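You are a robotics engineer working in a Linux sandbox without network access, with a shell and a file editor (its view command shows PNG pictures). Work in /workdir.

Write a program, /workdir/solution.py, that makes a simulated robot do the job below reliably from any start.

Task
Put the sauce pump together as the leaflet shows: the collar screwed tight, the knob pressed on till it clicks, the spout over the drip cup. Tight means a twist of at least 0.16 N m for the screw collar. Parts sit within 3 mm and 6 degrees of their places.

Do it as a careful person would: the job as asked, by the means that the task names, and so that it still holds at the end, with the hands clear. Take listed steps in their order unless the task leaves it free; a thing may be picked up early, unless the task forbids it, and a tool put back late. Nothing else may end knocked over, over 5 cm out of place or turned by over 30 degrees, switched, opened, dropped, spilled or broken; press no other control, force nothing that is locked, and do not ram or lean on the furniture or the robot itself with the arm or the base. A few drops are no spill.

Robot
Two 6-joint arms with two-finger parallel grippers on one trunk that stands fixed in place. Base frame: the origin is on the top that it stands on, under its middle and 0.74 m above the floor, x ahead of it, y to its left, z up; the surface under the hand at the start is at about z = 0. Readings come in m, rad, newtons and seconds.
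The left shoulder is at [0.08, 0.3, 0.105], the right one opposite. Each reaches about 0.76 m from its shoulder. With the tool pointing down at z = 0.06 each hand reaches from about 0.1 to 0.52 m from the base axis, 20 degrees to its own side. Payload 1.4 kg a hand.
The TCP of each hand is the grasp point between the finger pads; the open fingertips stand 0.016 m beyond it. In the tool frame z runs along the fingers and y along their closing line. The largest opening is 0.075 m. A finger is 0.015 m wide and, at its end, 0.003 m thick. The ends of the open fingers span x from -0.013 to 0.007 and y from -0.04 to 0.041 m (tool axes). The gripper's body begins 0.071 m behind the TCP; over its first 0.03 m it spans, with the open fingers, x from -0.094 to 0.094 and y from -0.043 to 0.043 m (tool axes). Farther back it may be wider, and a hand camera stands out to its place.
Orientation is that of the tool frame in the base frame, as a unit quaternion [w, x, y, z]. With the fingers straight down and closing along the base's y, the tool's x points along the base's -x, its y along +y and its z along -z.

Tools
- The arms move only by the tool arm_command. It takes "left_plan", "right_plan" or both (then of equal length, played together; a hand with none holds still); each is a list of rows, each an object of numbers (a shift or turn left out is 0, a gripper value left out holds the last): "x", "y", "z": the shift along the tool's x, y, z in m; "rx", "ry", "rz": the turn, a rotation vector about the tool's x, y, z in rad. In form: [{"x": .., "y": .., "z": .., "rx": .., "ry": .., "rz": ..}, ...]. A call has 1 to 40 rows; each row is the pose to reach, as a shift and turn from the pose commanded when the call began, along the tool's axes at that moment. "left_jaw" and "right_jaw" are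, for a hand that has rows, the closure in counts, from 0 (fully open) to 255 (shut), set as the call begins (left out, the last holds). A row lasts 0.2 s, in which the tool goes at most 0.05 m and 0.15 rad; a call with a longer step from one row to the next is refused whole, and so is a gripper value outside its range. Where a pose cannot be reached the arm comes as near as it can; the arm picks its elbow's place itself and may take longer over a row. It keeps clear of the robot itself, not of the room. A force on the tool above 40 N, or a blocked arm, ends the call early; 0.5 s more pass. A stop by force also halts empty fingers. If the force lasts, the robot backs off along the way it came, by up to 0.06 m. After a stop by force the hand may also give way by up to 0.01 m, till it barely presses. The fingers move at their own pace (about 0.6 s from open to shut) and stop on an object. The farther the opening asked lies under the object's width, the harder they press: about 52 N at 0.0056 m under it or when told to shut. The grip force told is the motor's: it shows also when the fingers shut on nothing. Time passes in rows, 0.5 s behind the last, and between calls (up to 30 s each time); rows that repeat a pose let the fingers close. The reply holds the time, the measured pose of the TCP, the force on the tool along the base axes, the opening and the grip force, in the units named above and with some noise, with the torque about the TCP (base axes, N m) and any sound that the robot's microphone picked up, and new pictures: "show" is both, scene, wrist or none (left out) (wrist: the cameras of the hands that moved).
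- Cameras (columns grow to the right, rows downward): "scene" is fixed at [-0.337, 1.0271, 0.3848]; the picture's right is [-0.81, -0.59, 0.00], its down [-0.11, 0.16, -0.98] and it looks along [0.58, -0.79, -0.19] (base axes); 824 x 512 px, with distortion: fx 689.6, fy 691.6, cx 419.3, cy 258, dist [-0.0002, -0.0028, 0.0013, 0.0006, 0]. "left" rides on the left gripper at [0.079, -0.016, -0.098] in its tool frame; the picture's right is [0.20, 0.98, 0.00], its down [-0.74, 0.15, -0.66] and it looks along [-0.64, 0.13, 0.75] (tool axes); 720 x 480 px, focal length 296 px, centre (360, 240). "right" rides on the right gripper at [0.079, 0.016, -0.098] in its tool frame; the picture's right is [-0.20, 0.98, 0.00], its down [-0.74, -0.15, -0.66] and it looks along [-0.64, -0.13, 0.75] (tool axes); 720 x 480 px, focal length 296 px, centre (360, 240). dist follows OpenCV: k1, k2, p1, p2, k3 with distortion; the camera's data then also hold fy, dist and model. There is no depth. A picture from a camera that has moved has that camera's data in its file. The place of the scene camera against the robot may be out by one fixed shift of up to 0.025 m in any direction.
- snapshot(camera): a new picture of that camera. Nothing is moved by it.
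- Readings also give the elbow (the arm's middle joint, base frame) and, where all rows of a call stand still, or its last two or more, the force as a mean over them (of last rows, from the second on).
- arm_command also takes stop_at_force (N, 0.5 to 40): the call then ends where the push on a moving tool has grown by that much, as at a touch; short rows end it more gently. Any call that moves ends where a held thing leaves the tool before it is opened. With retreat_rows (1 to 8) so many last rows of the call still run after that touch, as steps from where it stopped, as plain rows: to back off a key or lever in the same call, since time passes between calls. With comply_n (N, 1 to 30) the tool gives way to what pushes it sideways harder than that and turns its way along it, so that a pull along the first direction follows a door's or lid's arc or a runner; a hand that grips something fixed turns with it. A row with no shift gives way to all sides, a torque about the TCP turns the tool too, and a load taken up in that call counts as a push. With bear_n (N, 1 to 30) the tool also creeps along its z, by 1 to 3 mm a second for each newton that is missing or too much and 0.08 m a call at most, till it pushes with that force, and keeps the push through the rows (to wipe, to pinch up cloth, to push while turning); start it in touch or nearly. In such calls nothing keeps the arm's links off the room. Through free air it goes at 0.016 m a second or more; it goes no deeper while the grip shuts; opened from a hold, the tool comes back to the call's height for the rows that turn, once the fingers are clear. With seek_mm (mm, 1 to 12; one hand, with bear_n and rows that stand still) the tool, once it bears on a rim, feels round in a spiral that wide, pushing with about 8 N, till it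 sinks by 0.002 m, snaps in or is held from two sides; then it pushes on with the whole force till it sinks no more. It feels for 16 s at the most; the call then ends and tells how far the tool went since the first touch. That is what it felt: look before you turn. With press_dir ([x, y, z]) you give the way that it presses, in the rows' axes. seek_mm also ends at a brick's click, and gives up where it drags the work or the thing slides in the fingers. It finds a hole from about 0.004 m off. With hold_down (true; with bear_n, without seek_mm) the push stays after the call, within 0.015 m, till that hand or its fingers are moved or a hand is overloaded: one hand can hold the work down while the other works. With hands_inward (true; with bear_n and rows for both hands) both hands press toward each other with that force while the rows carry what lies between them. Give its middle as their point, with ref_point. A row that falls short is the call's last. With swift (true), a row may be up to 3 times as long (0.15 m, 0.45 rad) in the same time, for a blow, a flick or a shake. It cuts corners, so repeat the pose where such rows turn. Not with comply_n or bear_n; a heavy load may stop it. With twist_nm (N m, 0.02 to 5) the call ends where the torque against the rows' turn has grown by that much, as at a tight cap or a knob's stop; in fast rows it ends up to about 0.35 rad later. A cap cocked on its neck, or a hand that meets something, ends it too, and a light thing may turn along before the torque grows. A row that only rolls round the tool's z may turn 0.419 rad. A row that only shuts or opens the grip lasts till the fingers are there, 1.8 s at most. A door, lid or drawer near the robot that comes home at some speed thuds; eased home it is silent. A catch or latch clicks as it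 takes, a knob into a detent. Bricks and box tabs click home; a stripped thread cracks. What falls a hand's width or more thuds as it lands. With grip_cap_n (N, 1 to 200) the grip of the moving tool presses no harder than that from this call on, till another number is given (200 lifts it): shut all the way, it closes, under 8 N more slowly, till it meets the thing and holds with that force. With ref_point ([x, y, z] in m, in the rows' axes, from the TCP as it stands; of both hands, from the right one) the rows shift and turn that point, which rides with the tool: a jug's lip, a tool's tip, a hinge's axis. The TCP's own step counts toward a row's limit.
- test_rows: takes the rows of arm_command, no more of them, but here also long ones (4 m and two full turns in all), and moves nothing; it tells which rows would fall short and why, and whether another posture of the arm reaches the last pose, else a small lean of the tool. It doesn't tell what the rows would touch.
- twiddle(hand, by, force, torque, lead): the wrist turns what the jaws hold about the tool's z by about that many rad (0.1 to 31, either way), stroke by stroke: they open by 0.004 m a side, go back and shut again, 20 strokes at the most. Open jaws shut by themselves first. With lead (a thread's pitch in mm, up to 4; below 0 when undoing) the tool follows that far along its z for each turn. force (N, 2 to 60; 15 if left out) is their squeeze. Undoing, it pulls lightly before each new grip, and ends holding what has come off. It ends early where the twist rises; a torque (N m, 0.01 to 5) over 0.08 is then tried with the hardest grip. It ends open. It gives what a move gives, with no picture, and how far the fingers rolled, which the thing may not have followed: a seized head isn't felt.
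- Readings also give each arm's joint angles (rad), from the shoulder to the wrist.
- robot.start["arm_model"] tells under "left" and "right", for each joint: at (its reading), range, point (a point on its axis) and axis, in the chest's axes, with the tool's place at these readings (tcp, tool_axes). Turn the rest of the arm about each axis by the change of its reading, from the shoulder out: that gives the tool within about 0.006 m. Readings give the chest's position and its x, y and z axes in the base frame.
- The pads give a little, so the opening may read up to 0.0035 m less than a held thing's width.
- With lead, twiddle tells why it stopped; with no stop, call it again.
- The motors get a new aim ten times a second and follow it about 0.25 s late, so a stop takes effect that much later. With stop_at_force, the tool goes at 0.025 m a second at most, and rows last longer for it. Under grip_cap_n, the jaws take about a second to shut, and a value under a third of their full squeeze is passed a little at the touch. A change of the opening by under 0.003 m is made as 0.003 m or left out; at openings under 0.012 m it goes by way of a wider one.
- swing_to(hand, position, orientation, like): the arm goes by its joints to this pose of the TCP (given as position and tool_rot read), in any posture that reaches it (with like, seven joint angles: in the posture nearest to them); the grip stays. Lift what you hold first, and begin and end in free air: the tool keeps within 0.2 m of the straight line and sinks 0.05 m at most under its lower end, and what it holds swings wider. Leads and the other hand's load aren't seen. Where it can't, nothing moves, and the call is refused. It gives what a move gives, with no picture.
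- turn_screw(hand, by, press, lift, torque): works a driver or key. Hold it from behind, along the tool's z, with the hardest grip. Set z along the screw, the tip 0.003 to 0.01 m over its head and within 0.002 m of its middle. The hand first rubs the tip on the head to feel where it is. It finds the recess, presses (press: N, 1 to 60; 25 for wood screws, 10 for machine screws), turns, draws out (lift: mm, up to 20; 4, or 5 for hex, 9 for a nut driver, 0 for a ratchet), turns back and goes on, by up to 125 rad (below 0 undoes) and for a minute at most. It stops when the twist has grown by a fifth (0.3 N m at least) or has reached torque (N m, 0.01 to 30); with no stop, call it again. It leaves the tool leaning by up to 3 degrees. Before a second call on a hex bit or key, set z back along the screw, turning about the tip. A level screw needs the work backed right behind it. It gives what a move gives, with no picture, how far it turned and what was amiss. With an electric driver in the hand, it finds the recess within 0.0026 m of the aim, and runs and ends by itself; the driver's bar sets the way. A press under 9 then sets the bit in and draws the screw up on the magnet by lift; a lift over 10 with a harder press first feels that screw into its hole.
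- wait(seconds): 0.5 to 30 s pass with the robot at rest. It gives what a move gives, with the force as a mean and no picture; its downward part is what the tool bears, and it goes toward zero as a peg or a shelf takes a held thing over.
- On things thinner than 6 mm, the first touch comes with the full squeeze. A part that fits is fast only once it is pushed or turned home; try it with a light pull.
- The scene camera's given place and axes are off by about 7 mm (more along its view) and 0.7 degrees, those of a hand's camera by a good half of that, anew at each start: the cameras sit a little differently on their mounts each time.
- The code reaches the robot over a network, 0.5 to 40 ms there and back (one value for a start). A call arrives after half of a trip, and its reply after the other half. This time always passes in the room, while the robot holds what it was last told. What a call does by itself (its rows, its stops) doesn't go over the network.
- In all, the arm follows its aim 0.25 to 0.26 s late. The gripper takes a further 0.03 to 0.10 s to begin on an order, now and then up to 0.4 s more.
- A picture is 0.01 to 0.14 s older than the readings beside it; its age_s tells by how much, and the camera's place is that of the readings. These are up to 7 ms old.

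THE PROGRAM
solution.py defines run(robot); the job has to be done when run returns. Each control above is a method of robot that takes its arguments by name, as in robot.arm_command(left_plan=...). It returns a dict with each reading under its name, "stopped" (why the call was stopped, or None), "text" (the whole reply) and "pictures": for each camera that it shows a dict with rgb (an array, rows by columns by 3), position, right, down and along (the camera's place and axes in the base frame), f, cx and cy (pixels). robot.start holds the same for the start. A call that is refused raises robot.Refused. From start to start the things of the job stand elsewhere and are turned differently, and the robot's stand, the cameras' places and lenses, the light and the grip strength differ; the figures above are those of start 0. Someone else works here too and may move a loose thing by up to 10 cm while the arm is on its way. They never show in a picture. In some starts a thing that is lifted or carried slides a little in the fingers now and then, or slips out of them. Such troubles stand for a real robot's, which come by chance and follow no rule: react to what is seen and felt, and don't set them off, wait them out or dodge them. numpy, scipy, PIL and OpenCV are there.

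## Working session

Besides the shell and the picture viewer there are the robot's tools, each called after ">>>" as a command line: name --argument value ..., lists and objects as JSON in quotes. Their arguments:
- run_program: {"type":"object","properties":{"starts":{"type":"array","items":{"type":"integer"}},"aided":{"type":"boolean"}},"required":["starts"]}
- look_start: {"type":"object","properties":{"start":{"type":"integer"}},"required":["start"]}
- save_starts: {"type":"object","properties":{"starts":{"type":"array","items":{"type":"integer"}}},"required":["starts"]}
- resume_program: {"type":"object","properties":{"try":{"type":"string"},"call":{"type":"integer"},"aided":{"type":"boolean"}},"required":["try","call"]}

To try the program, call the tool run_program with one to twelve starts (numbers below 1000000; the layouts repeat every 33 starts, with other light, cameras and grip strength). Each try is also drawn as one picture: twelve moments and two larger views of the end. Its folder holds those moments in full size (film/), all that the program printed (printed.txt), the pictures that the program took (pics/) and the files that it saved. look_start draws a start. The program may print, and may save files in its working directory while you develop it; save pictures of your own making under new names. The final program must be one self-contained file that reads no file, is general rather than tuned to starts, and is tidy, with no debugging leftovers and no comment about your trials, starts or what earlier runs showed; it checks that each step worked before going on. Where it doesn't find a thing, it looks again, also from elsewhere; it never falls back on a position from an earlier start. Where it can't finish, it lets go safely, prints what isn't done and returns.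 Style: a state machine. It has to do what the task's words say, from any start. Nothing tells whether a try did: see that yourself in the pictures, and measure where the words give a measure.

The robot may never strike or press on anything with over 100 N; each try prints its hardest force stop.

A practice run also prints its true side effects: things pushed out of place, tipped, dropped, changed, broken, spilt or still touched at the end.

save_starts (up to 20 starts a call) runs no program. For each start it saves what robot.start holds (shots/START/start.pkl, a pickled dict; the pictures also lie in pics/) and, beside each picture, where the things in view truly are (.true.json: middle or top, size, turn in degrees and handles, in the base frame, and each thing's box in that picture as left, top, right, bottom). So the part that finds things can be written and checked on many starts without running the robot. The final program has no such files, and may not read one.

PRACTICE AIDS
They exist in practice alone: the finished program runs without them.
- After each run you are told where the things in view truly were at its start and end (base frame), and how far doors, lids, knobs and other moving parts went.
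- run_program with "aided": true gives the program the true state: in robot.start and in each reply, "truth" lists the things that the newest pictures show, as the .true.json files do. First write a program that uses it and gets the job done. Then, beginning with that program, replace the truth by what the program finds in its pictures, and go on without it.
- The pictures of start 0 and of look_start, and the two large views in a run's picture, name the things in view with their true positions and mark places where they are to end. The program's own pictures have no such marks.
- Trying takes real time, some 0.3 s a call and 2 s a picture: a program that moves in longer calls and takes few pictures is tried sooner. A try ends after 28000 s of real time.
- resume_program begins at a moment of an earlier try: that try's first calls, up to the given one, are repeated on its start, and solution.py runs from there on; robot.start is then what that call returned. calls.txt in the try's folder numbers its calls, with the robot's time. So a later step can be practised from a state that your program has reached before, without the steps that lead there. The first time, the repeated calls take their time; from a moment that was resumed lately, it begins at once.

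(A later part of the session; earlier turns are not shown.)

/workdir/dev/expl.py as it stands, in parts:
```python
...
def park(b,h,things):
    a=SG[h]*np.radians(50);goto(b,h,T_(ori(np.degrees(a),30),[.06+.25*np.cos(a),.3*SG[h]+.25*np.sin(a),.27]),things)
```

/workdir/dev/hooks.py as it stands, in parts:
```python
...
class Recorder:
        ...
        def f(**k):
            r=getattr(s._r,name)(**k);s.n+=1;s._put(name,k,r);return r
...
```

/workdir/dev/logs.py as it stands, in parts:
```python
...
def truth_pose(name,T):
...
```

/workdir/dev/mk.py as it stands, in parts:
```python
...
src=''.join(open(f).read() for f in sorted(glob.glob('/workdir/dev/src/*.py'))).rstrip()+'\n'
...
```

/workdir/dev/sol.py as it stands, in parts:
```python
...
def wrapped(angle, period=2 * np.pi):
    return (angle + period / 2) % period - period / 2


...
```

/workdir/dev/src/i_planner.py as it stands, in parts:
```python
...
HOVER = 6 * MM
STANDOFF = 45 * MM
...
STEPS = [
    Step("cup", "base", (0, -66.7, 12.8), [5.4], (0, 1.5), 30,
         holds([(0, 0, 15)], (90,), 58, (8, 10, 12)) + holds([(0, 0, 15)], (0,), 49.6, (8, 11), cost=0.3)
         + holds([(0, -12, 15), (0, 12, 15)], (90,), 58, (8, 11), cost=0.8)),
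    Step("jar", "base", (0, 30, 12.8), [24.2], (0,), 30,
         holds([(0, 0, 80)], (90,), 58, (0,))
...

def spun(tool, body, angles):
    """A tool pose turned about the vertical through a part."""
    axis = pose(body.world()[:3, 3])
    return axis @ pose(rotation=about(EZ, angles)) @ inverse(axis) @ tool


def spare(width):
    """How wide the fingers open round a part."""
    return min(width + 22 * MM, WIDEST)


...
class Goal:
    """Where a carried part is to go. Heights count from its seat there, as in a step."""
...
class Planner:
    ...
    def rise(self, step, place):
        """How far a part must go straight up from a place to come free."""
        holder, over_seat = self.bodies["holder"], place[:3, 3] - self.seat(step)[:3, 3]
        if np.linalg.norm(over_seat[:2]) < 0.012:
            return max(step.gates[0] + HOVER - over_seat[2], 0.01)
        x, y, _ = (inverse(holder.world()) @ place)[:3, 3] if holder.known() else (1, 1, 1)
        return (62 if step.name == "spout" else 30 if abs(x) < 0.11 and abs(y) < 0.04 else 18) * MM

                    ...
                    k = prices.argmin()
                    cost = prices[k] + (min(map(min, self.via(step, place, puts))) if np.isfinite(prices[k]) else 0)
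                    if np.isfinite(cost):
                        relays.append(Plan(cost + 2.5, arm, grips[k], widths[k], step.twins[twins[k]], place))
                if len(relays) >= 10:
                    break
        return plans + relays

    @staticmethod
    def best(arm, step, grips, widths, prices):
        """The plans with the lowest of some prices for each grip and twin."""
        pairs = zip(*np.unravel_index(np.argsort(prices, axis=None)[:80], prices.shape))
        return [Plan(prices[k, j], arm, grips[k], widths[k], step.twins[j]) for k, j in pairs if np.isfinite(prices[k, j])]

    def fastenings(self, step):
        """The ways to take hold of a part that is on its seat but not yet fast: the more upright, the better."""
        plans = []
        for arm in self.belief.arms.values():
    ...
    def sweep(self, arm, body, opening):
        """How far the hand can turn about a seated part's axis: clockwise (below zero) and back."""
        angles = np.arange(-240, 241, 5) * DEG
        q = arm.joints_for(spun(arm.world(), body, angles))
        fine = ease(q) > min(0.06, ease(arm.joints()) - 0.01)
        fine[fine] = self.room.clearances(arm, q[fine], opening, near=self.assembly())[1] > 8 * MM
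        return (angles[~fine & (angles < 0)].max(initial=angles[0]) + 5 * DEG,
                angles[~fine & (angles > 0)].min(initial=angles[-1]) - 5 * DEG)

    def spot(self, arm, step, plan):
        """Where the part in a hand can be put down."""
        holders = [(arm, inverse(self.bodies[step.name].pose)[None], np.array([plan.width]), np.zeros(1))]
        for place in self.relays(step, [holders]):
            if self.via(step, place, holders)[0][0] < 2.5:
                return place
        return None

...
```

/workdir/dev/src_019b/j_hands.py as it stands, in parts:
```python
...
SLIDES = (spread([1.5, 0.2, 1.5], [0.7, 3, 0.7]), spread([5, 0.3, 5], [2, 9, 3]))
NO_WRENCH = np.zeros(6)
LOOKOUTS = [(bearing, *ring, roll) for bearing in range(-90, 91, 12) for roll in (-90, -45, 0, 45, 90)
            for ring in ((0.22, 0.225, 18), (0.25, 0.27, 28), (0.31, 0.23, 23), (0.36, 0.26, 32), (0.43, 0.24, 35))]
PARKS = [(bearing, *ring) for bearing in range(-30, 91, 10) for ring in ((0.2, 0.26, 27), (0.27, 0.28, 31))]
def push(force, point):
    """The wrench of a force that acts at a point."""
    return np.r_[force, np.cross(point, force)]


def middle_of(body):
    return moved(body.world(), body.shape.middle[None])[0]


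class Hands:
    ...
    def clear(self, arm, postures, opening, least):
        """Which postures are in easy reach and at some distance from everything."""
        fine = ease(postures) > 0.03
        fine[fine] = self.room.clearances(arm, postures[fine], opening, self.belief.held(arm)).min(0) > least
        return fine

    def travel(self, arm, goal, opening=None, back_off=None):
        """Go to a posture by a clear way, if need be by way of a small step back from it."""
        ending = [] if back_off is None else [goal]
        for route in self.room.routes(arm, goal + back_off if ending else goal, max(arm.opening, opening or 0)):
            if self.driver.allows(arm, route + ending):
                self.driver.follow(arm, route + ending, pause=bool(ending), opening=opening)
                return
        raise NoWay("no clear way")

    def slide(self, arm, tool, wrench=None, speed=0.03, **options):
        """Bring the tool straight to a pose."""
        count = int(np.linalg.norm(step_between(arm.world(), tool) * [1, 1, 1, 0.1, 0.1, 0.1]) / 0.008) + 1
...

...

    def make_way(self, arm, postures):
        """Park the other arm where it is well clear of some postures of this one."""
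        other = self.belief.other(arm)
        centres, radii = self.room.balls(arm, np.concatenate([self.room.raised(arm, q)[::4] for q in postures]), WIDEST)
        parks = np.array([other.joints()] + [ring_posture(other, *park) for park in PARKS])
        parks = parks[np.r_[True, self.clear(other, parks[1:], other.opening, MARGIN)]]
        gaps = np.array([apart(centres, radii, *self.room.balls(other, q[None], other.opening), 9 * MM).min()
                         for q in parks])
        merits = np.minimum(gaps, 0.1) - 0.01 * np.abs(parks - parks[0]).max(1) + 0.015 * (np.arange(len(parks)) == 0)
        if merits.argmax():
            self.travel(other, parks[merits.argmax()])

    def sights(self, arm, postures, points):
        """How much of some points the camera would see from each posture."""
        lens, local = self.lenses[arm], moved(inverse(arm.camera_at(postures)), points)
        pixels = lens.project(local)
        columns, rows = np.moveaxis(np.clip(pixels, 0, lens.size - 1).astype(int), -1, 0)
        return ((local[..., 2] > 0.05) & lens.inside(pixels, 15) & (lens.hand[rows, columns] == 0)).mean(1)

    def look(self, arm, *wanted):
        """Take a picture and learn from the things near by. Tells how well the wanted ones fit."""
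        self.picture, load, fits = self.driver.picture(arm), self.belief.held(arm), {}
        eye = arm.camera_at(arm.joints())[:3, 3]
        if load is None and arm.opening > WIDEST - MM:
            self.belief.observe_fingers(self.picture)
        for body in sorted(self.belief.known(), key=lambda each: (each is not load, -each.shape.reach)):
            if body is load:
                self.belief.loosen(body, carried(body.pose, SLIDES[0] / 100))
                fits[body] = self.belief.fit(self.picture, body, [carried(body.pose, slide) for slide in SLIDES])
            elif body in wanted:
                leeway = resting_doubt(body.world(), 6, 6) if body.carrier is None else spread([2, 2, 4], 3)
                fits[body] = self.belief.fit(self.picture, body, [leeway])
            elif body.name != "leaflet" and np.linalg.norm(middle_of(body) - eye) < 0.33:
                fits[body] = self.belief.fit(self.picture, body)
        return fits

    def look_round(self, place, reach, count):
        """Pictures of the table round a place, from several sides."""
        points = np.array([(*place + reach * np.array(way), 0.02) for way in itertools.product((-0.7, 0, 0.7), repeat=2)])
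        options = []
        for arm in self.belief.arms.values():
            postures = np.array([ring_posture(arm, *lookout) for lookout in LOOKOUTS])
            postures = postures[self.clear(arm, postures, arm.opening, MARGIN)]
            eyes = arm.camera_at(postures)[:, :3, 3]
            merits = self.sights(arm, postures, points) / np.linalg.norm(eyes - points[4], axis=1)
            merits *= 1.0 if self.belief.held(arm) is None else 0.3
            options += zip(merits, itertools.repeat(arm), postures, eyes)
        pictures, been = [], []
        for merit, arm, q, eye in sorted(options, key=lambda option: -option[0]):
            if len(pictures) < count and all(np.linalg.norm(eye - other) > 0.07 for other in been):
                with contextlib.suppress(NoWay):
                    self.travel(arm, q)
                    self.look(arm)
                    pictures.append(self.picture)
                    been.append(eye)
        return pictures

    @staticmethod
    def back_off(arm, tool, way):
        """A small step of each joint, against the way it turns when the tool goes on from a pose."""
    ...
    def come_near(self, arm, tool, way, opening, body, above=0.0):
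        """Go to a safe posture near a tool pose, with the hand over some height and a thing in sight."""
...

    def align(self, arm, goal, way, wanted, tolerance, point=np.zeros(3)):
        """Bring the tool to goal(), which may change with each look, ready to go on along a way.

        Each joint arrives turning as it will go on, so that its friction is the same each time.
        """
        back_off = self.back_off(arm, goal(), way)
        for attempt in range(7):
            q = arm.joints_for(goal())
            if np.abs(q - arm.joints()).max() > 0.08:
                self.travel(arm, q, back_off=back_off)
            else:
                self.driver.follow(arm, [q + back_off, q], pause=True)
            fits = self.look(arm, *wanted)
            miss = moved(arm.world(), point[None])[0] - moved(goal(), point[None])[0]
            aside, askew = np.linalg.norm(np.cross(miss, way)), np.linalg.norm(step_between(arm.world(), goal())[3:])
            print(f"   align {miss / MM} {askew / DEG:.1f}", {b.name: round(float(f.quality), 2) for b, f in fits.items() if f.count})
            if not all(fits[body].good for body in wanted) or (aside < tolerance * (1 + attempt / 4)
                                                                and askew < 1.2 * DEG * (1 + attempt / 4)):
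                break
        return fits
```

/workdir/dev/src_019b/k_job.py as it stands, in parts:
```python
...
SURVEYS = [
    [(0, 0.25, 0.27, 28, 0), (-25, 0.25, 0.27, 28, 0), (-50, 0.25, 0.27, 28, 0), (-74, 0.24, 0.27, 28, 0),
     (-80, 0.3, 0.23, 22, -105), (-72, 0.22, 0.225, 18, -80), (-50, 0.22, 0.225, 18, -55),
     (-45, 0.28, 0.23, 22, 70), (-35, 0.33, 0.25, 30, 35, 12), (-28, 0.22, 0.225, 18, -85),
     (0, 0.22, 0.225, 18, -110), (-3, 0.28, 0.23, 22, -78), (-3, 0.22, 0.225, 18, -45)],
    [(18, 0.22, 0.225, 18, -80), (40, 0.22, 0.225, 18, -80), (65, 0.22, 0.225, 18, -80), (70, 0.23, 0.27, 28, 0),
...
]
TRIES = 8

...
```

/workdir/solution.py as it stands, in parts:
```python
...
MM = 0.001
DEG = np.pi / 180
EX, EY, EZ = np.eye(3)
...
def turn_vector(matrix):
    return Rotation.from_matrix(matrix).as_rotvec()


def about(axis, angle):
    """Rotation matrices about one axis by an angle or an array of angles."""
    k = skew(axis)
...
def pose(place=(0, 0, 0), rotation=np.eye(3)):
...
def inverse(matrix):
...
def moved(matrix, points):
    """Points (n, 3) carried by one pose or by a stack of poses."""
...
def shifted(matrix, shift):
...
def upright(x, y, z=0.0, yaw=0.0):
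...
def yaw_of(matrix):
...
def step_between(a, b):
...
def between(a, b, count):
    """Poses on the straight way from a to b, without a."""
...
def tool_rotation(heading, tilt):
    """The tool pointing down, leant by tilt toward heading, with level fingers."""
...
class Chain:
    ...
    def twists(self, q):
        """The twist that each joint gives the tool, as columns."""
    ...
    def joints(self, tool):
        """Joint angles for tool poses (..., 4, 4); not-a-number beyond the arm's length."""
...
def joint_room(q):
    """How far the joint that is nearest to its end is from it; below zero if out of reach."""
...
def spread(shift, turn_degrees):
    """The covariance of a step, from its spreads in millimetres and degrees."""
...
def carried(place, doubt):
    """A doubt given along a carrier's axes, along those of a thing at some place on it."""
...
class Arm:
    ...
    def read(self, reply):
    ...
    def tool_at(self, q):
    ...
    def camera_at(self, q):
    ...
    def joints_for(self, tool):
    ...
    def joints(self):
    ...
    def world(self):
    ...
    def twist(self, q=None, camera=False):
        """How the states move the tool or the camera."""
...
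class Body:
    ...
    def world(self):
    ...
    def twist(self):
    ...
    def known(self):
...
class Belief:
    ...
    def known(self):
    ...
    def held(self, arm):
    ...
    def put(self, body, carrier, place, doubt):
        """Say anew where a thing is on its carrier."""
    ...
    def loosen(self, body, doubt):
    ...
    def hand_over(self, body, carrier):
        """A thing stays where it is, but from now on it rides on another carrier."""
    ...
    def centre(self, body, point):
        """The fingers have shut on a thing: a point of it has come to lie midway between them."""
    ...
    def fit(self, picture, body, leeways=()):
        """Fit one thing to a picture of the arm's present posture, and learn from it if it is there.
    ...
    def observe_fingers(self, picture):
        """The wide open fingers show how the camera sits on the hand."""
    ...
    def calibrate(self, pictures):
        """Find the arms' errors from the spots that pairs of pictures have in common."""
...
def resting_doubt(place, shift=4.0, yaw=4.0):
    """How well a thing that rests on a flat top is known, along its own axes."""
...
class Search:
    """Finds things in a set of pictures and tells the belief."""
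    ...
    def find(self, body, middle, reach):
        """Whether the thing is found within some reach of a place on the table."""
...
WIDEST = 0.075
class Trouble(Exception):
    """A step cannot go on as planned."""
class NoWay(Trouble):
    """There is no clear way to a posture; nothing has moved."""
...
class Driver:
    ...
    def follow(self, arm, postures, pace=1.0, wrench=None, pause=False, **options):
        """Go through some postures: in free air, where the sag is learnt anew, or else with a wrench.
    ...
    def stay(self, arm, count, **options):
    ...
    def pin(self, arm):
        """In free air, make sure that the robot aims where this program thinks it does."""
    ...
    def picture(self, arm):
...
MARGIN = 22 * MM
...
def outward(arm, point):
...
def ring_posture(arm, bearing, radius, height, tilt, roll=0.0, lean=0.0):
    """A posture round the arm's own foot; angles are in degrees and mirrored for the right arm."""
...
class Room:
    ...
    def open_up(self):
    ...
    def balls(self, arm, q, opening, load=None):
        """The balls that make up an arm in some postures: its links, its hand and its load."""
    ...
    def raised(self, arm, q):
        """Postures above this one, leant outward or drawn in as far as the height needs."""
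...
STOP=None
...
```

```bash
cd /workdir/dev; python - <<'E'
def sub(f,a,b,n=1):
    s=open('src/'+f).read();assert s.count(a)>=1,(f,a);open('src/'+f,'w').write(s.replace(a,b) if n==0 else s.replace(a,b,n))
sub('j_hands.py','''        ending = [] if back_off is None else [goal]
''','''        if joint_room(goal) < 0:
            raise NoWay("out of reach")
        ending = [] if back_off is None else [goal]
''')
sub('j_hands.py','''    def make_way(self, arm, postures):
        """Park the other arm where it is well clear of some postures of this one."""
        other = self.belief.other(arm)
        centres, radii = self.room.balls(arm, np.concatenate([self.room.raised(arm, q)[::4] for q in postures]), WIDEST)
''','''    def back_out(self, arm):
        """Draw the open fingers back along themselves, as far as the arm can follow."""
        tools = between(arm.world(), arm.world() @ pose(-STANDOFF * EZ), 5)
        tools = tools[np.cumprod(joint_room(arm.joints_for(tools)) > 0.01) > 0]
        if len(tools):
            self.slide(arm, tools[-1], speed=0.05)
        self.driver.pin(arm)

    def open(self, arm, width):
        """Open the fingers round a part of some width, without wedging them."""
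        self.driver.stay(arm, 3, opening=spare(width))
        if arm.opening < spare(width) - 4 * MM:
            self.driver.stay(arm, 3)
        if arm.opening < spare(width) - 4 * MM:
            self.driver.stay(arm, 3, opening=max(arm.opening - 4 * MM, width + 3 * MM))

    def make_way(self, arm, tool):
        """Park the other arm where it is well clear of this one's work at some pose."""
        other, q = self.belief.other(arm), arm.joints_for(tool)
        if joint_room(q) < 0:
            raise NoWay("out of reach")
        centres, radii = self.room.balls(arm, self.room.raised(arm, q)[::4], WIDEST)
''')
s=open('src/j_hands.py').read()
a=s.index('    def look(self');b=s.index('    @staticmethod\n    def back_off')
s=s[:a]+'''    def look(self, arm, *wanted):
        """Take a picture and learn from the things near by; the wanted ones may have moved. Tells how all fit."""
        load, fits = self.belief.held(arm), {}
        if load is not None and arm.opening < EMPTY:
            raise Trouble("it has slipped out of the fingers")
        self.picture, eye = self.driver.picture(arm), arm.camera_at(arm.joints())[:3, 3]
        if load is None and arm.opening > WIDEST - MM:
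            self.belief.observe_fingers(self.picture)
        for body in sorted(self.belief.known(), key=lambda each: (each is not load, -each.shape.reach)):
            if body is load:
                self.belief.loosen(body, carried(body.pose, SLIDES[0] / 100))
                fits[body] = self.belief.fit(self.picture, body, [carried(body.pose, slide) for slide in SLIDES])
            elif body in wanted:
                leeway = resting_doubt(body.world(), 6, 6) if body.carrier is None else spread([2, 2, 4], 3)
                fits[body] = self.belief.fit(self.picture, body, [leeway])
            elif body.name != "leaflet" and np.linalg.norm(middle_of(body) - eye) < 0.33:
                fits[body] = self.belief.fit(self.picture, body)
        return fits

    def missing(self):
        """The loose things that have twice not been where they were thought to be."""
        return [body for body in self.belief.known() if body.carrier is None and body.misses >= 2]

    def watch(self, arm, body):
        """Look, and make sure that a thing and its loose neighbours are where they are thought to be."""
        if not self.look(arm, body)[body].good and body.carrier is None:
            body.misses = 2
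        if self.missing():
            raise Trouble(f"the {self.missing()[0].name} is not where it was")

    def look_round(self, place, reach, count, *wanted):
        """Look from several sides at what lies round a place; gives the fits after each picture."""
        points = np.array([place + reach * np.array([*way, 0]) for way in itertools.product((-0.7, 0, 0.7), repeat=2)])
        options, been = [], []
        for arm in self.belief.arms.values():
            if self.belief.held(arm) is None:
                postures = np.array([ring_posture(arm, *lookout) for lookout in LOOKOUTS])
                postures = postures[self.clear(arm, postures, arm.opening, MARGIN)]
                eyes = arm.camera_at(postures)[:, :3, 3]
                merits = self.sights(arm, postures, points) / np.linalg.norm(eyes - place, axis=1)
                options += zip(merits, itertools.repeat(arm), postures, eyes)
        for merit, arm, q, eye in sorted(options, key=lambda option: -option[0])[:150]:
            if len(been) < count and merit > 0 and all(np.linalg.norm(eye - other) > 0.07 for other in been):
                with contextlib.suppress(NoWay):
                    self.travel(arm, q)
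                    been.append(eye)
                    yield self.look(arm, *wanted)

    def look_down(self, arm, point):
        """Look at a point from straight above."""
        heading = outward(arm, point)
        rotations = np.array([tool_rotation(heading + aside * DEG, tilt * DEG) @ about(EX, lean * DEG) @ about(EZ, roll * DEG)
                              for aside, tilt, lean, roll in itertools.product(
                                  (-20, 0, 20), (5, 15, 25), (-30, -15, 0, 15, 30), (-110, -90, -70, 70, 90, 110))])
        postures = np.concatenate([arm.joints_for(pose((*point[:2], z) - rotations @ arm.mount[:3, 3], rotations))
                                   for z in (0.25, 0.28, 0.31)])
        postures = postures[self.clear(arm, postures, arm.opening, 0.015)]
        postures = postures[self.sights(arm, postures, point + 0.02 * np.r_[np.eye(3), -np.eye(3)]) == 1]
        for q in sorted(postures, key=lambda each: np.abs(each - arm.joints()).sum())[:6]:
            with contextlib.suppress(NoWay):
                self.travel(arm, q)
                return self.look(arm)
        return None

'''+s[b:]
a=s.index('    def align(self')
s=s[:a]+'''    def align(self, arm, goal, way, body, tolerance):
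        """Bring the tool to goal(), which may change with each look at a thing, ready to go on along a way.

        Each joint arrives turning as it will go on, so that its friction is the same each time.
        """
        back_off = self.back_off(arm, goal(), way)
        for attempt in range(7):
            q = arm.joints_for(goal())
            if np.abs(q - arm.joints()).max() > 0.08:
                self.travel(arm, q, back_off=back_off)
            else:
                self.driver.follow(arm, [q + back_off, q], pause=True)
            self.watch(arm, body)
            point = body.pose[:3, 3] if body.carrier is arm else np.zeros(3)
            miss = moved(arm.world(), point[None])[0] - moved(goal(), point[None])[0]
            aside, askew = np.linalg.norm(np.cross(miss, way)), np.linalg.norm(step_between(arm.world(), goal())[3:])
            print(f"   align {miss / MM} {askew / DEG:.1f}", self.last)  # dbg
            if max(aside / tolerance, askew / (1.2 * DEG)) < 1 + attempt / 4:
                break


'''
s=s.replace('''        return fits

    def missing''','''        self.last = " ".join(f"{b.name[:3]}{f.quality:.2f}/{f.count:.0f}" for b, f in fits.items() if f.count)  # dbg
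        return fits

    def missing''')
s=s.replace('NO_WRENCH = np.zeros(6)\n','NO_WRENCH = np.zeros(6)\nEMPTY = 3 * MM\n')
open('src/j_hands.py','w').write(s)
s=open('src/k_job.py').read()
s=s[:s.index('TRIES = 8')]+'''FEELERS = [(0, 0, 0), (0, 0, 0), (1, 0, 0), (-1, 0, 0), (0, 1, 2), (0, -1, -2), (2, 0, -2), (-2, 0, 2)]
TIGHT = 0.26
MOST_TURNS = 6
TRIES = 8


class Job:
    def __init__(self, robot):
        self.hands = Hands(robot)
        self.belief, self.driver, self.room = self.hands.belief, self.hands.driver, self.hands.room
        self.bodies, self.planner = self.belief.bodies, Planner(self.belief, self.room)
        self.steps, self.surveys, self.pictures = list(STEPS), 0, []
        self.plan = self.goal = self.free_force = None
        self.start_step()

    step = property(lambda self: self.steps[0])
    part = property(lambda self: self.bodies[self.step.name])
    arm = property(lambda self: self.plan.arm)

    def start_step(self):
        self.tries, self.failed_plans, self.failed_goals = 0, [], []
        self.placed = self.fast = False
        self.twists, self.turned = [0.1], 0.0

    def run(self):
        rescues = {self.approach: self.back_away, self.grasp: self.back_away, self.lift: self.take_up,
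                   self.carry: self.take_up, self.insert: self.take_up, self.take_up: self.take_up,
                   self.screw: self.release, self.regrip: self.release, self.press: self.release,
                   self.release: self.release, self.check: self.back_away, self.back_away: self.back_away,
                   self.inspect: self.finish, self.give_up: self.finish, self.finish: None}
        state = self.begin
        while state is not None:
            print(f"{self.driver.reply['clock']:.0f} #{self.driver.robot.n} {state.__name__}")  # dbg
            try:
                state = state()
            except (Trouble, np.linalg.LinAlgError) as trouble:
                print(f"Trouble in '{state.__name__}'" + (f" with the {self.step.name}" if self.steps else ""), trouble, sep=": ")
                self.tries += 1
                state = self.give_up if self.tries == TRIES else rescues.get(state, self.survey)
                if self.tries > TRIES and state is not None:
                    state = self.finish

    # Finding things

    def begin(self):
        for arm in self.belief.arms.values():
            self.hands.rise(arm)
        return self.survey

    def survey(self):
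        """Look over the table, and find in the pictures what is not yet found."""
        for arm in self.belief.arms.values():
            for bearing, *entry in SURVEYS[self.surveys % len(SURVEYS)] if self.belief.held(arm) is None else ():
                q = ring_posture(arm, bearing + self.surveys // len(SURVEYS) * 7 % 22, *entry)
                if self.hands.clear(arm, q[None], arm.opening, 0.015)[0]:
                    with contextlib.suppress(NoWay):
                        self.hands.travel(arm, q)
                        self.hands.look(arm)
                        self.pictures.append(self.hands.picture)
        if not self.surveys:
            self.belief.calibrate(self.pictures)
        self.surveys, self.pictures = self.surveys + 1, self.pictures[-40:]
        for body in self.hands.missing():
            body.pose = None
        search, base = Search(self.belief, self.pictures), self.bodies["base"]
        for body in self.bodies.values():
            if body.pose is None:
                search.find(body, *((base.world()[:2, 3], 0.55) if base.known() else (np.zeros(2), 1.0)))
        self.room.open_up()
        print("  missing", [body.name for body in self.bodies.values() if not body.known()])  # dbg
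        return self.survey if self.surveys == 1 and len(self.belief.known()) < len(self.bodies) else self.resume()

    def find_again(self):
        """Look for each thing that has left its place, first round that place."""
        places = {body: middle_of(body) * [1, 1, 0] for body in self.hands.missing()}
        for body in places:
            body.pose = None
        for body, place in places.items():
            self.pictures = [self.hands.picture for _ in self.hands.look_round(place + 0.02 * EZ, 0.12, 6)]
            if not Search(self.belief, self.pictures).find(body, place[:2], 0.16):
                return self.survey
            print("  found", body.name, (middle_of(body) - place) / MM)  # dbg
        self.room.open_up()
        return self.resume()

    def resume(self):
        if self.hands.missing():
            return self.find_again
        if not (self.part.known() and self.bodies["base"].known()):
            raise Trouble("it is not found" if self.bodies["base"].known() else "the base is not found")
        return self.carry if isinstance(self.part.carrier, Arm) else self.choose

    # Taking a part

    def choose(self):
        """Pick the hand and the grip for the next part."""
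        plans = self.planner.fastenings(self.step) if self.placed else self.planner.plans(self.step)
        self.pictures, self.failed_goals = [], []
        if not plans:
            raise Trouble("no hand can bring it in")
        self.plan = min(plans, key=lambda plan: plan.cost + sum(map(plan.like, self.failed_plans)))
        print(f"  {self.step.name} {self.arm.side} cost {self.plan.cost:.1f} tilt {np.arccos(-self.grip()[2, 2]) / DEG:.0f} relay {self.plan.relay is not None}")  # dbg
        return self.approach

    def grip(self):
        return self.part.world() @ self.plan.twin @ self.plan.grip

    def standoff(self):
        return self.grip() @ pose(-STANDOFF * EZ)

    def approach(self):
        """Look at the part from close by, then bring the open fingers before it."""
        arm, part = self.arm, self.part
        self.hands.make_way(arm, self.standoff())
        top = moved(part.world(), np.concatenate(part.shape.hulls))[:, 2].max()
        self.hands.come_near(arm, self.standoff(), self.grip()[:3, 2], spare(self.plan.width), part, top + 0.035)
        self.hands.watch(arm, part)
        self.hands.align(arm, self.standoff, self.grip()[:3, 2], part, 1.3 * MM)
        return self.grasp

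    def grasp(self):
        """Bring the fingers round the part and shut them."""
        arm, part = self.arm, self.part
        self.hands.slide(arm, self.grip(), speed=0.05)
        for _ in range(3):
            self.hands.look(arm)
            miss = step_between(arm.world(), self.grip())
            print("   at grip", miss[:3] / MM, miss[3:] / DEG, self.hands.last)  # dbg
            if np.abs(miss[:3]).max() < 1.5 * MM:
                break
            self.hands.slide(arm, self.grip())
        self.driver.stay(arm, 3, opening=0.0, grip_cap_n=self.step.squeeze)
        print(f"   opening {arm.opening / MM:.1f} of {self.plan.width / MM:.1f}", self.driver.reply[f"{arm.side}_grasp_force"])  # dbg
        if not -5 * MM < arm.opening - self.plan.width < 2.5 * MM:
            raise Trouble("the fingers did not shut on it")
        self.belief.hand_over(part, arm)
        self.belief.centre(part, (self.plan.twin @ self.plan.grip)[:3, 3])
        if self.placed:
            self.goal = Goal(self.bodies[self.step.carrier], self.step.seat, self.plan.twin)
            return self.fastening()
        self.goal = None
        return self.lift

    def lift(self):
        self.hands.slide(self.arm, shifted(self.arm.world(), self.planner.rise(self.step, self.part.world()) * EZ), speed=0.05)
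        self.hands.look(self.arm)
        print("   held", step_between(inverse(self.plan.twin @ self.plan.grip), self.part.pose) / np.repeat([MM, DEG], 3), self.hands.last)  # dbg
        return self.carry

    # Putting it in

    def tool_for(self, height):
        return self.goal.place(height) @ inverse(self.part.pose)

    def hover(self):
        return self.tool_for(self.goal.gates[0] + HOVER)

    def height(self):
        return self.part.world()[2, 3] - self.goal.home()[2, 3]

    def carry(self):
        """Bring the part over its seat or, if that does not work from this grip, over a place to put it down."""
        arm, part = self.arm, self.part
        for put_down in (False, True):
            if put_down or len(self.failed_goals) == 2:
                self.plan.relay = self.planner.spot(arm, self.step, self.plan)
            goals = self.planner.goals(arm, self.step, self.plan)
            for self.goal in (goals[2 * len(self.failed_goals):] + goals)[:4]:
                with contextlib.suppress(NoWay):
                    self.hands.make_way(arm, self.hover())
                    self.hands.come_near(arm, self.hover(), -EZ, None, self.goal.carrier or part)
                    self.hands.watch(arm, self.goal.carrier or part)
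                    return self.insert
        self.goal = None
        raise Trouble("no way to its place")

    def lower(self, height, speed, straight=False, **options):
        """Move the part to some height. Tells how hard it then bears on something."""
        arm = self.arm
        tool = shifted(arm.world(), (height - self.height()) * EZ) if straight else self.tool_for(height)
        try:
            self.hands.slide(arm, tool, NO_WRENCH, speed, **options)
        except Stopped as stop:
            print("   ", stop)  # dbg
            return np.inf
        place, home = self.part.world(), self.goal.place(self.height())  # dbg
        print(f"   to {height / MM:.1f}: {self.height() / MM:.1f}", (place - home)[:2, 3] / MM, turn_vector(place[:3, :3] @ home[:3, :3].T) / DEG, f"{self.driver.force(arm)[2] - self.free_force:.1f} N")  # dbg
        return self.driver.force(arm)[2] - self.free_force

    def pass_gate(self, gate):
        """Bring the part slowly through a narrow opening. Where it bears, lift it and try a little aside."""
        arm, goal = self.arm, self.goal
        sight = about(EZ, np.arctan2(*(self.part.world() - arm.camera_at(arm.joints()))[1::-1, 3]))
        for along, across, askew in FEELERS:
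            if along or across:
                goal.aside, goal.askew = sight @ [along, across, 0] * 0.9 * MM, askew * DEG
            if gate == goal.gates[0]:
                self.hands.align(arm, self.hover, -EZ, self.part, 0.6 * MM)
                self.free_force = self.driver.force(arm)[2]
            else:
                self.lower(gate + 6 * MM, 0.015, stop_at_force=12)
                self.hands.look(arm)
                self.lower(gate + 4 * MM, 0.008)
            self.lower(gate + 1.5 * MM, 0.005, straight=True)
            if self.lower(max(gate - 2.5 * MM, goal.floor - MM), 0.003, straight=True) < 5 or gate < goal.floor + 2 * MM:
                self.hands.look(arm)
                print(f"   seen {self.height() / MM:.1f}", self.hands.last)  # dbg
                return
            self.lower(gate + 9 * MM, 0.02, straight=True)
            self.jolted()
        raise Trouble("it does not go in")

    def insert(self):
        """Lower the part through its gates until it bears or may be let go."""
        goal = self.goal
        for gate in goal.gates:
            self.pass_gate(gate)
        bearing = self.lower(goal.floor + 5 * MM, 0.012, stop_at_force=12) if self.height() > goal.floor + 8 * MM else 0
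        for _ in range(8):
            over = self.height() - goal.floor
            if bearing > (2.5 if over < 2 * MM else 9) or (over < MM and not goal.bears):
                break
            bearing = self.lower(goal.floor + max(over - 2.5 * MM, -6 * MM * goal.bears), 0.005)
        self.hands.look(self.arm)
        print(f"   down {self.height() / MM:.1f}", self.hands.last)  # dbg
        if self.height() > goal.floor + 3.5 * MM:
            raise Trouble("it sticks on the way down")
        self.placed = self.plan.relay is None and self.step.rest > 0
        upright_enough = self.arm.world()[2, 2] < -np.cos(self.step.steepest)
        return self.fastening() if self.placed and upright_enough else self.release

    def fastening(self):
        return self.screw if self.step.name == "collar" else self.press

    def bear(self, tool, force, speed):
        """Go to a tool pose at whatever height the part allows, and push the part down with some force."""
        arm = self.arm
        self.hands.slide(arm, shifted(tool, (arm.world() - tool)[2, 3] * EZ), push(-force * EZ, self.part.world()[:3, 3]), speed)

    def screw(self):
        """One stroke clockwise, in short turns after each of which the twist is read."""
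        arm, part = self.arm, self.part
        end, other_end = self.planner.sweep(arm, part, spare(self.plan.width))
        start, axis, angle, wound = arm.world(), self.goal.home(), 0.0, 0.0
        axis[:3, 3] = part.world()[:3, 3]
        while not self.fast and angle > end:
            idle = min(np.percentile(self.twists, 30), 0.2)
            short = min(3 * DEG if self.twists[-1] > idle + 0.07 else 10 * DEG, angle - end)
            angle, self.turned = angle - short, self.turned + short
            self.bear(spun(start, axis, angle), 5, 0.08)
            self.twists.append(self.driver.twist(arm))
            wound += short * (self.twists[-1] > idle + 0.15)
            self.fast = min(self.twists[-2:]) > idle + TIGHT or self.twists[-1] > idle + 1.4 * TIGHT or wound > 45 * DEG
        self.bear(arm.world(), 0, 0.05)
        self.hands.look(arm)
        print(f"   {self.turned / DEG:.0f} deg, z {self.height() / MM:.1f}", np.array(self.twists[-int(-angle / (7 * DEG)) - 4:]), self.hands.last)  # dbg
        if self.fast and self.height() > 3.5 * MM:
            self.fast = False
            for angle in np.arange(angle, other_end, 20 * DEG):
                self.bear(spun(start, axis, angle), 3, 0.08)
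            raise Trouble("it has jammed on its thread")
        if self.turned > MOST_TURNS * 2 * np.pi:
            self.turned = 0.0
            raise Trouble("its thread does not take")
        return self.release if self.fast else self.regrip

    def regrip(self):
        """Let go of the collar and turn the hand back round it."""
        arm, part = self.arm, self.part
        self.let_go(upright(0, 0, self.height(), yaw_of(inverse(self.goal.home()) @ part.world())), 1.0)
        back = self.planner.sweep(arm, part, arm.opening)[1]
        self.driver.follow(arm, arm.joints_for(spun(arm.world(), part.world(), np.linspace(0, back, 12)[1:])), 0.8)
        self.plan.twin = upright(0, 0, 0, back) @ self.plan.twin
        return self.grasp

    def press(self):
        """Push the knob down ever harder until it clicks, then ease off."""
        arm, start, force, self.driver.heard = self.arm, self.arm.world(), 2, ""
        while not self.fast and force < 34:
            before = self.height()
            self.bear(start, force, 0.02)
            self.fast = "click" in self.driver.heard
            place, home = self.part.world(), self.goal.place(self.height())  # dbg
            print(f"   press {force} z {self.height() / MM:.1f}", (place - home)[:2, 3] / MM, turn_vector(place[:3, :3] @ home[:3, :3].T) / DEG, self.driver.force(arm), self.driver.heard)  # dbg
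            force += 2 * (before - self.height() < 0.6 * MM)
        self.hands.look(arm)  # dbg
        for force in np.arange(force - 4, 0, -4):
            self.bear(start, force, 0.02)
            print(f"   ease {force} z {self.height() / MM:.1f}", self.driver.force(arm))  # dbg
        self.hands.slide(arm, shifted(start, -self.step.rest * self.fast * EZ), NO_WRENCH, 0.015)
        if not self.fast:
            raise Trouble("it does not click")
        return self.release

    def jolted(self):
        """What is put together has been touched, and may have moved."""
        self.belief.loosen(self.bodies["base"], spread([0.7, 0.7, 0.02], [0.02, 0.02, 0.4]))
        for step in STEPS[:len(STEPS) - len(self.steps)]:
            self.belief.jolted(self.bodies[step.name], step.seat, step.play)

    def let_go(self, over_seat, vagueness=0.0):
        """Open the fingers; the part is then taken to be on its seat, or so far over it."""
        self.hands.slide(self.arm, self.arm.world(), NO_WRENCH)
        self.hands.open(self.arm, self.plan.width)
        self.jolted()
        self.belief.put(self.part, self.goal.carrier, self.goal.seat @ over_seat,
                        self.step.play + spread([0, 0, vagueness], 0))

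    def release(self):
        if self.part.carrier is self.arm:
            loose = self.placed and not self.fast
            self.driver.heard = ""
            self.let_go(pose(self.height() * loose * EZ), 1.0 * loose)
        self.hands.back_out(self.arm)
        return self.check

    # Checking

    def off_seat(self, body, seat):
        """Whether a part is farther from its seat than its play explains."""
        miss = np.abs(step_between(seat, body.pose))
        return (miss > np.r_[[3.5 * MM] * 3, [6 * DEG] * 2, 6 * DEG if body.kind.period else np.inf]).any()

    def check(self):
        """See that the part is where it was to go."""
        arm, part, goal = self.arm, self.part, self.goal
        if self.plan.relay is not None:
            self.hands.watch(arm, part)
            return self.choose
        seen = self.hands.look(arm, part)[part].good
        print("   seated", step_between(goal.seat, part.pose) / np.repeat([MM, DEG], 3), self.hands.last, self.driver.heard)  # dbg
        if part.name in ("ball", "spring") and not seen:
            fits = self.hands.look_down(arm, part.world()[:3, 3])
            print("   peek", self.hands.last if fits else None)  # dbg
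            seen = True
        if not (seen or any(fits[part].good for fits in self.hands.look_round(middle_of(part), 0.03, 3, part))):
            self.belief.hand_over(part, None)
            part.misses, self.placed = 2, False
            raise Trouble("it is not on its seat")
        loose = self.placed and not self.fast
        if self.off_seat(part, shifted(goal.seat, loose * np.clip(self.height(), 0, self.step.rest) * EZ)):
            self.placed = self.fast = False
            raise Trouble("it does not sit right")
        if not loose:
            print(f"The {part.name} is in place.")
            self.steps.pop(0)
            self.start_step()
        if self.steps and self.step.name == STOP: return None  # dbg
        return self.resume if self.steps else self.inspect

    def inspect(self):
        """A last look at the whole pump."""
        bodies = [self.bodies[step.name] for step in STEPS]
        for _ in self.hands.look_round(middle_of(self.bodies["lid"]), 0.08, 2, *bodies):
            print("   ", self.hands.last)  # dbg
        for step, body in zip(STEPS, bodies):
            print("   ", body.name, step_between(step.seat, body.pose) / np.repeat([MM, DEG], 3))  # dbg
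            if self.off_seat(body, step.seat):
                print(f"The {body.name} no longer sits right.")
        return self.finish

    # Getting out of trouble

    def back_away(self):
        """Take the empty hand away from the part, which is then tried in another way."""
        if self.arm.opening < spare(self.plan.width) - 4 * MM:
            self.hands.open(self.arm, self.plan.width)
        self.hands.back_out(self.arm)
        self.failed_plans.append(self.plan)
        return self.resume

    def take_up(self):
        """Lift the part out of what it was to go into; if it has left the hand, look for it."""
        arm, part = self.arm, self.part
        self.driver.stay(arm, 2)
        if arm.opening < EMPTY:
            self.belief.hand_over(part, None)
            part.misses = 2
            return self.back_away
        if self.goal is not None and np.linalg.norm((part.world() - self.goal.home())[:2, 3]) < 0.015:
            self.hands.slide(arm, shifted(arm.world(), max(self.goal.gates[0] + 2 * HOVER - self.height(), 0) * EZ))
            self.jolted()
        self.driver.pin(arm)
        if not self.hands.missing():
            self.failed_goals.append(self.goal)
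        return self.resume

    def give_up(self):
        """Put down what a hand holds, on whatever is under it."""
        if self.steps and isinstance(self.part.carrier, Arm):
            arm = self.arm
            with contextlib.suppress(Stopped):
                down = moved(self.part.world(), np.concatenate(self.part.shape.hulls))[:, 2].min()
                self.hands.slide(arm, shifted(arm.world(), -down * EZ), NO_WRENCH, 0.02, stop_at_force=10)
            self.hands.open(arm, self.plan.width)
            self.belief.hand_over(self.part, None)
            self.hands.back_out(arm)
        return self.finish

    def finish(self):
        """Say how far the job has got, and take the hands away."""
        print("Not done: " + ", ".join(step.name for step in self.steps) if self.steps else "The pump is put together.")
        for arm in self.belief.arms.values():
            self.hands.park(arm)
        return None


def run(robot):
    Job(robot).run()
'''
open('src/k_job.py','w').write(s)
sub('i_planner.py','''def spun(tool, body, angles):
    """A tool pose turned about the vertical through a part."""
    axis = pose(body.world()[:3, 3])''','''def spun(tool, place, angles):
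    """A tool pose turned about the vertical through a place."""
    axis = pose(place[:3, 3])''')
sub('i_planner.py','spun(arm.world(), body, angles)','spun(arm.world(), body.world(), angles)')
sub('k_job.py','''        start, axis, angle, wound = arm.world(), self.goal.home(), 0.0, 0.0
        axis[:3, 3] = part.world()[:3, 3]
''','''        start, axis, angle, wound = arm.world(), part.world(), 0.0, 0.0
''')
sub('k_job.py','-np.cos(self.step.steepest)','-np.cos(STEEPEST[self.step.name]) if self.placed else False')
sub('k_job.py','TIGHT = 0.26','STEEPEST = {"collar": 25 * DEG, "knob": 60 * DEG}\nTIGHT = 0.26')
sub('j_hands.py','''    def sights(self''','''    def park(self, arm):
        """Draw a hand back to a place near its own foot that is well clear of all things."""
        parks = np.array([ring_posture(arm, *park) for park in PARKS])
        parks = parks[self.clear(arm, parks, arm.opening, MARGIN)]
        places = np.array([middle_of(body) for body in self.belief.known() if body.name != "leaflet"]).reshape(-1, 3)
        gaps = np.linalg.norm(arm.tool_at(parks)[:, None, :3, 3] - places, axis=2).min(1, initial=0.25)
        for k in np.argsort(0.02 * np.abs(parks - arm.joints()).max(1) - gaps)[:5]:
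            with contextlib.suppress(NoWay):
                return self.travel(arm, parks[k])

    def sights(self''')
s=open('mk.py').read()
s=s.replace("    tail=","    if sys.argv[1]=='final': src=''.join(l for l in src.splitlines(True) if not l.rstrip().endswith('# dbg'))\n    tail=")
open('mk.py','w').write(s)
E
python mk.py dev devrun; cd ..; python -c "import ast;ast.parse(open('solution.py').read())"; python -m pyflakes solution.py 2>/dev/null | head; cat dev/t_search.py
```

```text
from logs import *
import resource
def err(n,b,T):
    p=truth_pose(n,T);w=b.world()
    if p is None: return np.r_[(moved(w,b.shape.middle[None])[0]-T[n]['centre'])*1e3,0]
    return np.r_[(w-p)[:3,3]*1e3,wrapped(yaw_of(w)-yaw_of(p),b.kind.period)/DEG if b.kind.period else 0]
if __name__=='__main__':
  for s in sys.argv[1:]:
    B,P,T=load(s if '_' in s else f'014_start{s}');B.calibrate(P);t0=time.time()
    S=Search(B,P);out=[]
    for n,b in B.bodies.items():
        t=time.time();ok=S.find(b,*((B.bodies['base'].world()[:2,3],.55) if B.bodies['base'].known() else (np.zeros(2),1)))
        e=err(n,b,T) if ok else None
        out.append('%s %s%.0fs'%(n[:4],'%d'%(100*S.last[0]) if S.last else '-','%d'%0 and 0 or time.time()-t) if 0 else '%s q%s %.0fs%s'%(n[:4],'%d'%(100*S.last[0]) if S.last else '-',time.time()-t,' MISSING' if not ok else '' if np.abs(e).max()<6 else ' BAD%s'%e.round()))
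    print(s,'%.0fs'%(time.time()-t0),resource.getrusage(0).ru_maxrss//1024,'MB |',' | '.join(out),flush=True)
```

```bash
cd /workdir/dev; cat > t_search.py <<'E'
from logs import *
import resource
def err(n,b,T):
    p=truth_pose(n,T);w=b.world()
    if p is None: return np.r_[(moved(w,b.shape.middle[None])[0]-T[n]['centre'])*1e3,0]
    return np.r_[(w-p)[:3,3]*1e3,wrapped(yaw_of(w)-yaw_of(p),b.kind.period)/DEG if b.kind.period else 0]
_m=Search.merit
def merit(s,b,v):
    r=_m(s,b,v);s.last=r;return r
Search.merit=merit
if __name__=='__main__':
  for s in sys.argv[1:]:
    B,P,T=load(s if '_' in s else f'014_start{s}');B.calibrate(P);t0=time.time()
    S=Search(B,P);out=[]
    for n,b in B.bodies.items():
        S.last=0;ok=S.find(b,*((B.bodies['base'].world()[:2,3],.55) if B.bodies['base'].known() else (np.zeros(2),1)))
        e=err(n,b,T) if ok and n in T else np.zeros(4)
        out.append('%s %d%s'%(n[:3],100*S.last,' MISSING' if not ok else '' if np.abs(e).max()<6 else ' BAD%s'%e.round()))
    print(s,'%.0fs'%(time.time()-t0),' '.join(out),flush=True)
E
OMP_NUM_THREADS=1 python t_search.py 0 1 11 14 20 22 > /tmp/p0.txt & OMP_NUM_THREADS=1 python t_search.py 25 28 31 5 7 8 > /tmp/p1.txt; wait; cat /tmp/p0.txt /tmp/p1.txt
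```

```text
0 30s hol 38 lid 52 bas 38 lea 41 BAD[ 7.  1. -0.  1.] kno 46 rin 58 bal 66 cup 46 col 47 jar 53 spo 38 bar 40 plu 59 spr 40
1 29s hol 40 lid 53 bas 36 lea 39 kno 37 rin 56 bal 56 cup 37 col 53 jar 55 spo 38 bar 35 plu 55 spr 34
11 31s hol 44 lid 54 bas 33 lea 40 kno 44 rin 38 bal 57 cup 42 col 39 jar 49 spo 41 bar 33 plu 58 spr 39
14 33s hol 43 lid 49 bas 41 lea 42 kno 45 rin 66 bal 54 cup 47 col 60 jar 55 spo 45 bar 45 plu 57 spr 39
20 34s hol 40 lid 58 bas 39 lea 42 kno 47 rin 56 bal 60 cup 51 col 50 jar 54 spo 41 bar 42 plu 62 spr 40
22 34s hol 42 lid 60 bas 42 lea 43 BAD[  4. -10.  -0.  -1.] kno 46 rin 59 bal 58 cup 52 col 60 jar 61 spo 41 BAD[-2. -7. -1. -0.] bar 48 plu 50 spr 53
25 30s hol 41 lid 48 bas 38 lea 41 kno 42 rin 59 bal 47 cup 50 col 43 jar 45 spo 38 bar 35 plu 61 spr 38
28 29s hol 41 lid 53 bas 37 lea 41 BAD[ 8.  7. -0.  1.] kno 45 rin 56 BAD[ 6. -1. -0.  0.] bal 52 cup 46 col 44 jar 49 spo 39 BAD[ 6. -1. -2.  0.] bar 36 BAD[ -1.   2.  -0. -21.] plu 57 spr 46 BAD[ 6.  1. -0.  0.]
31 3s hol 0 MISSING lid 0 MISSING bas 0 MISSING lea 0 MISSING kno 0 MISSING rin 0 MISSING bal 0 MISSING cup 0 MISSING col 0 MISSING jar 0 MISSING spo 0 MISSING bar 0 MISSING plu 0 MISSING spr 0 MISSING
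5 28s hol 44 lid 44 bas 33 lea 42 BAD[ 7. -2. -0. -1.] kno 45 rin 57 bal 62 cup 45 col 45 jar 49 spo 36 bar 34 BAD[  2.   2.  -0. -16.] plu 55 spr 47
7 3s hol 0 MISSING lid 0 MISSING bas 0 MISSING lea 0 MISSING kno 0 MISSING rin 0 MISSING bal 0 MISSING cup 0 MISSING col 0 MISSING jar 0 MISSING spo 0 MISSING bar 0 MISSING plu 0 MISSING spr 0 MISSING
8 33s hol 45 lid 52 bas 38 lea 40 kno 43 rin 62 bal 52 cup 48 col 52 jar 53 spo 41 bar 41 plu 57 spr 45
```

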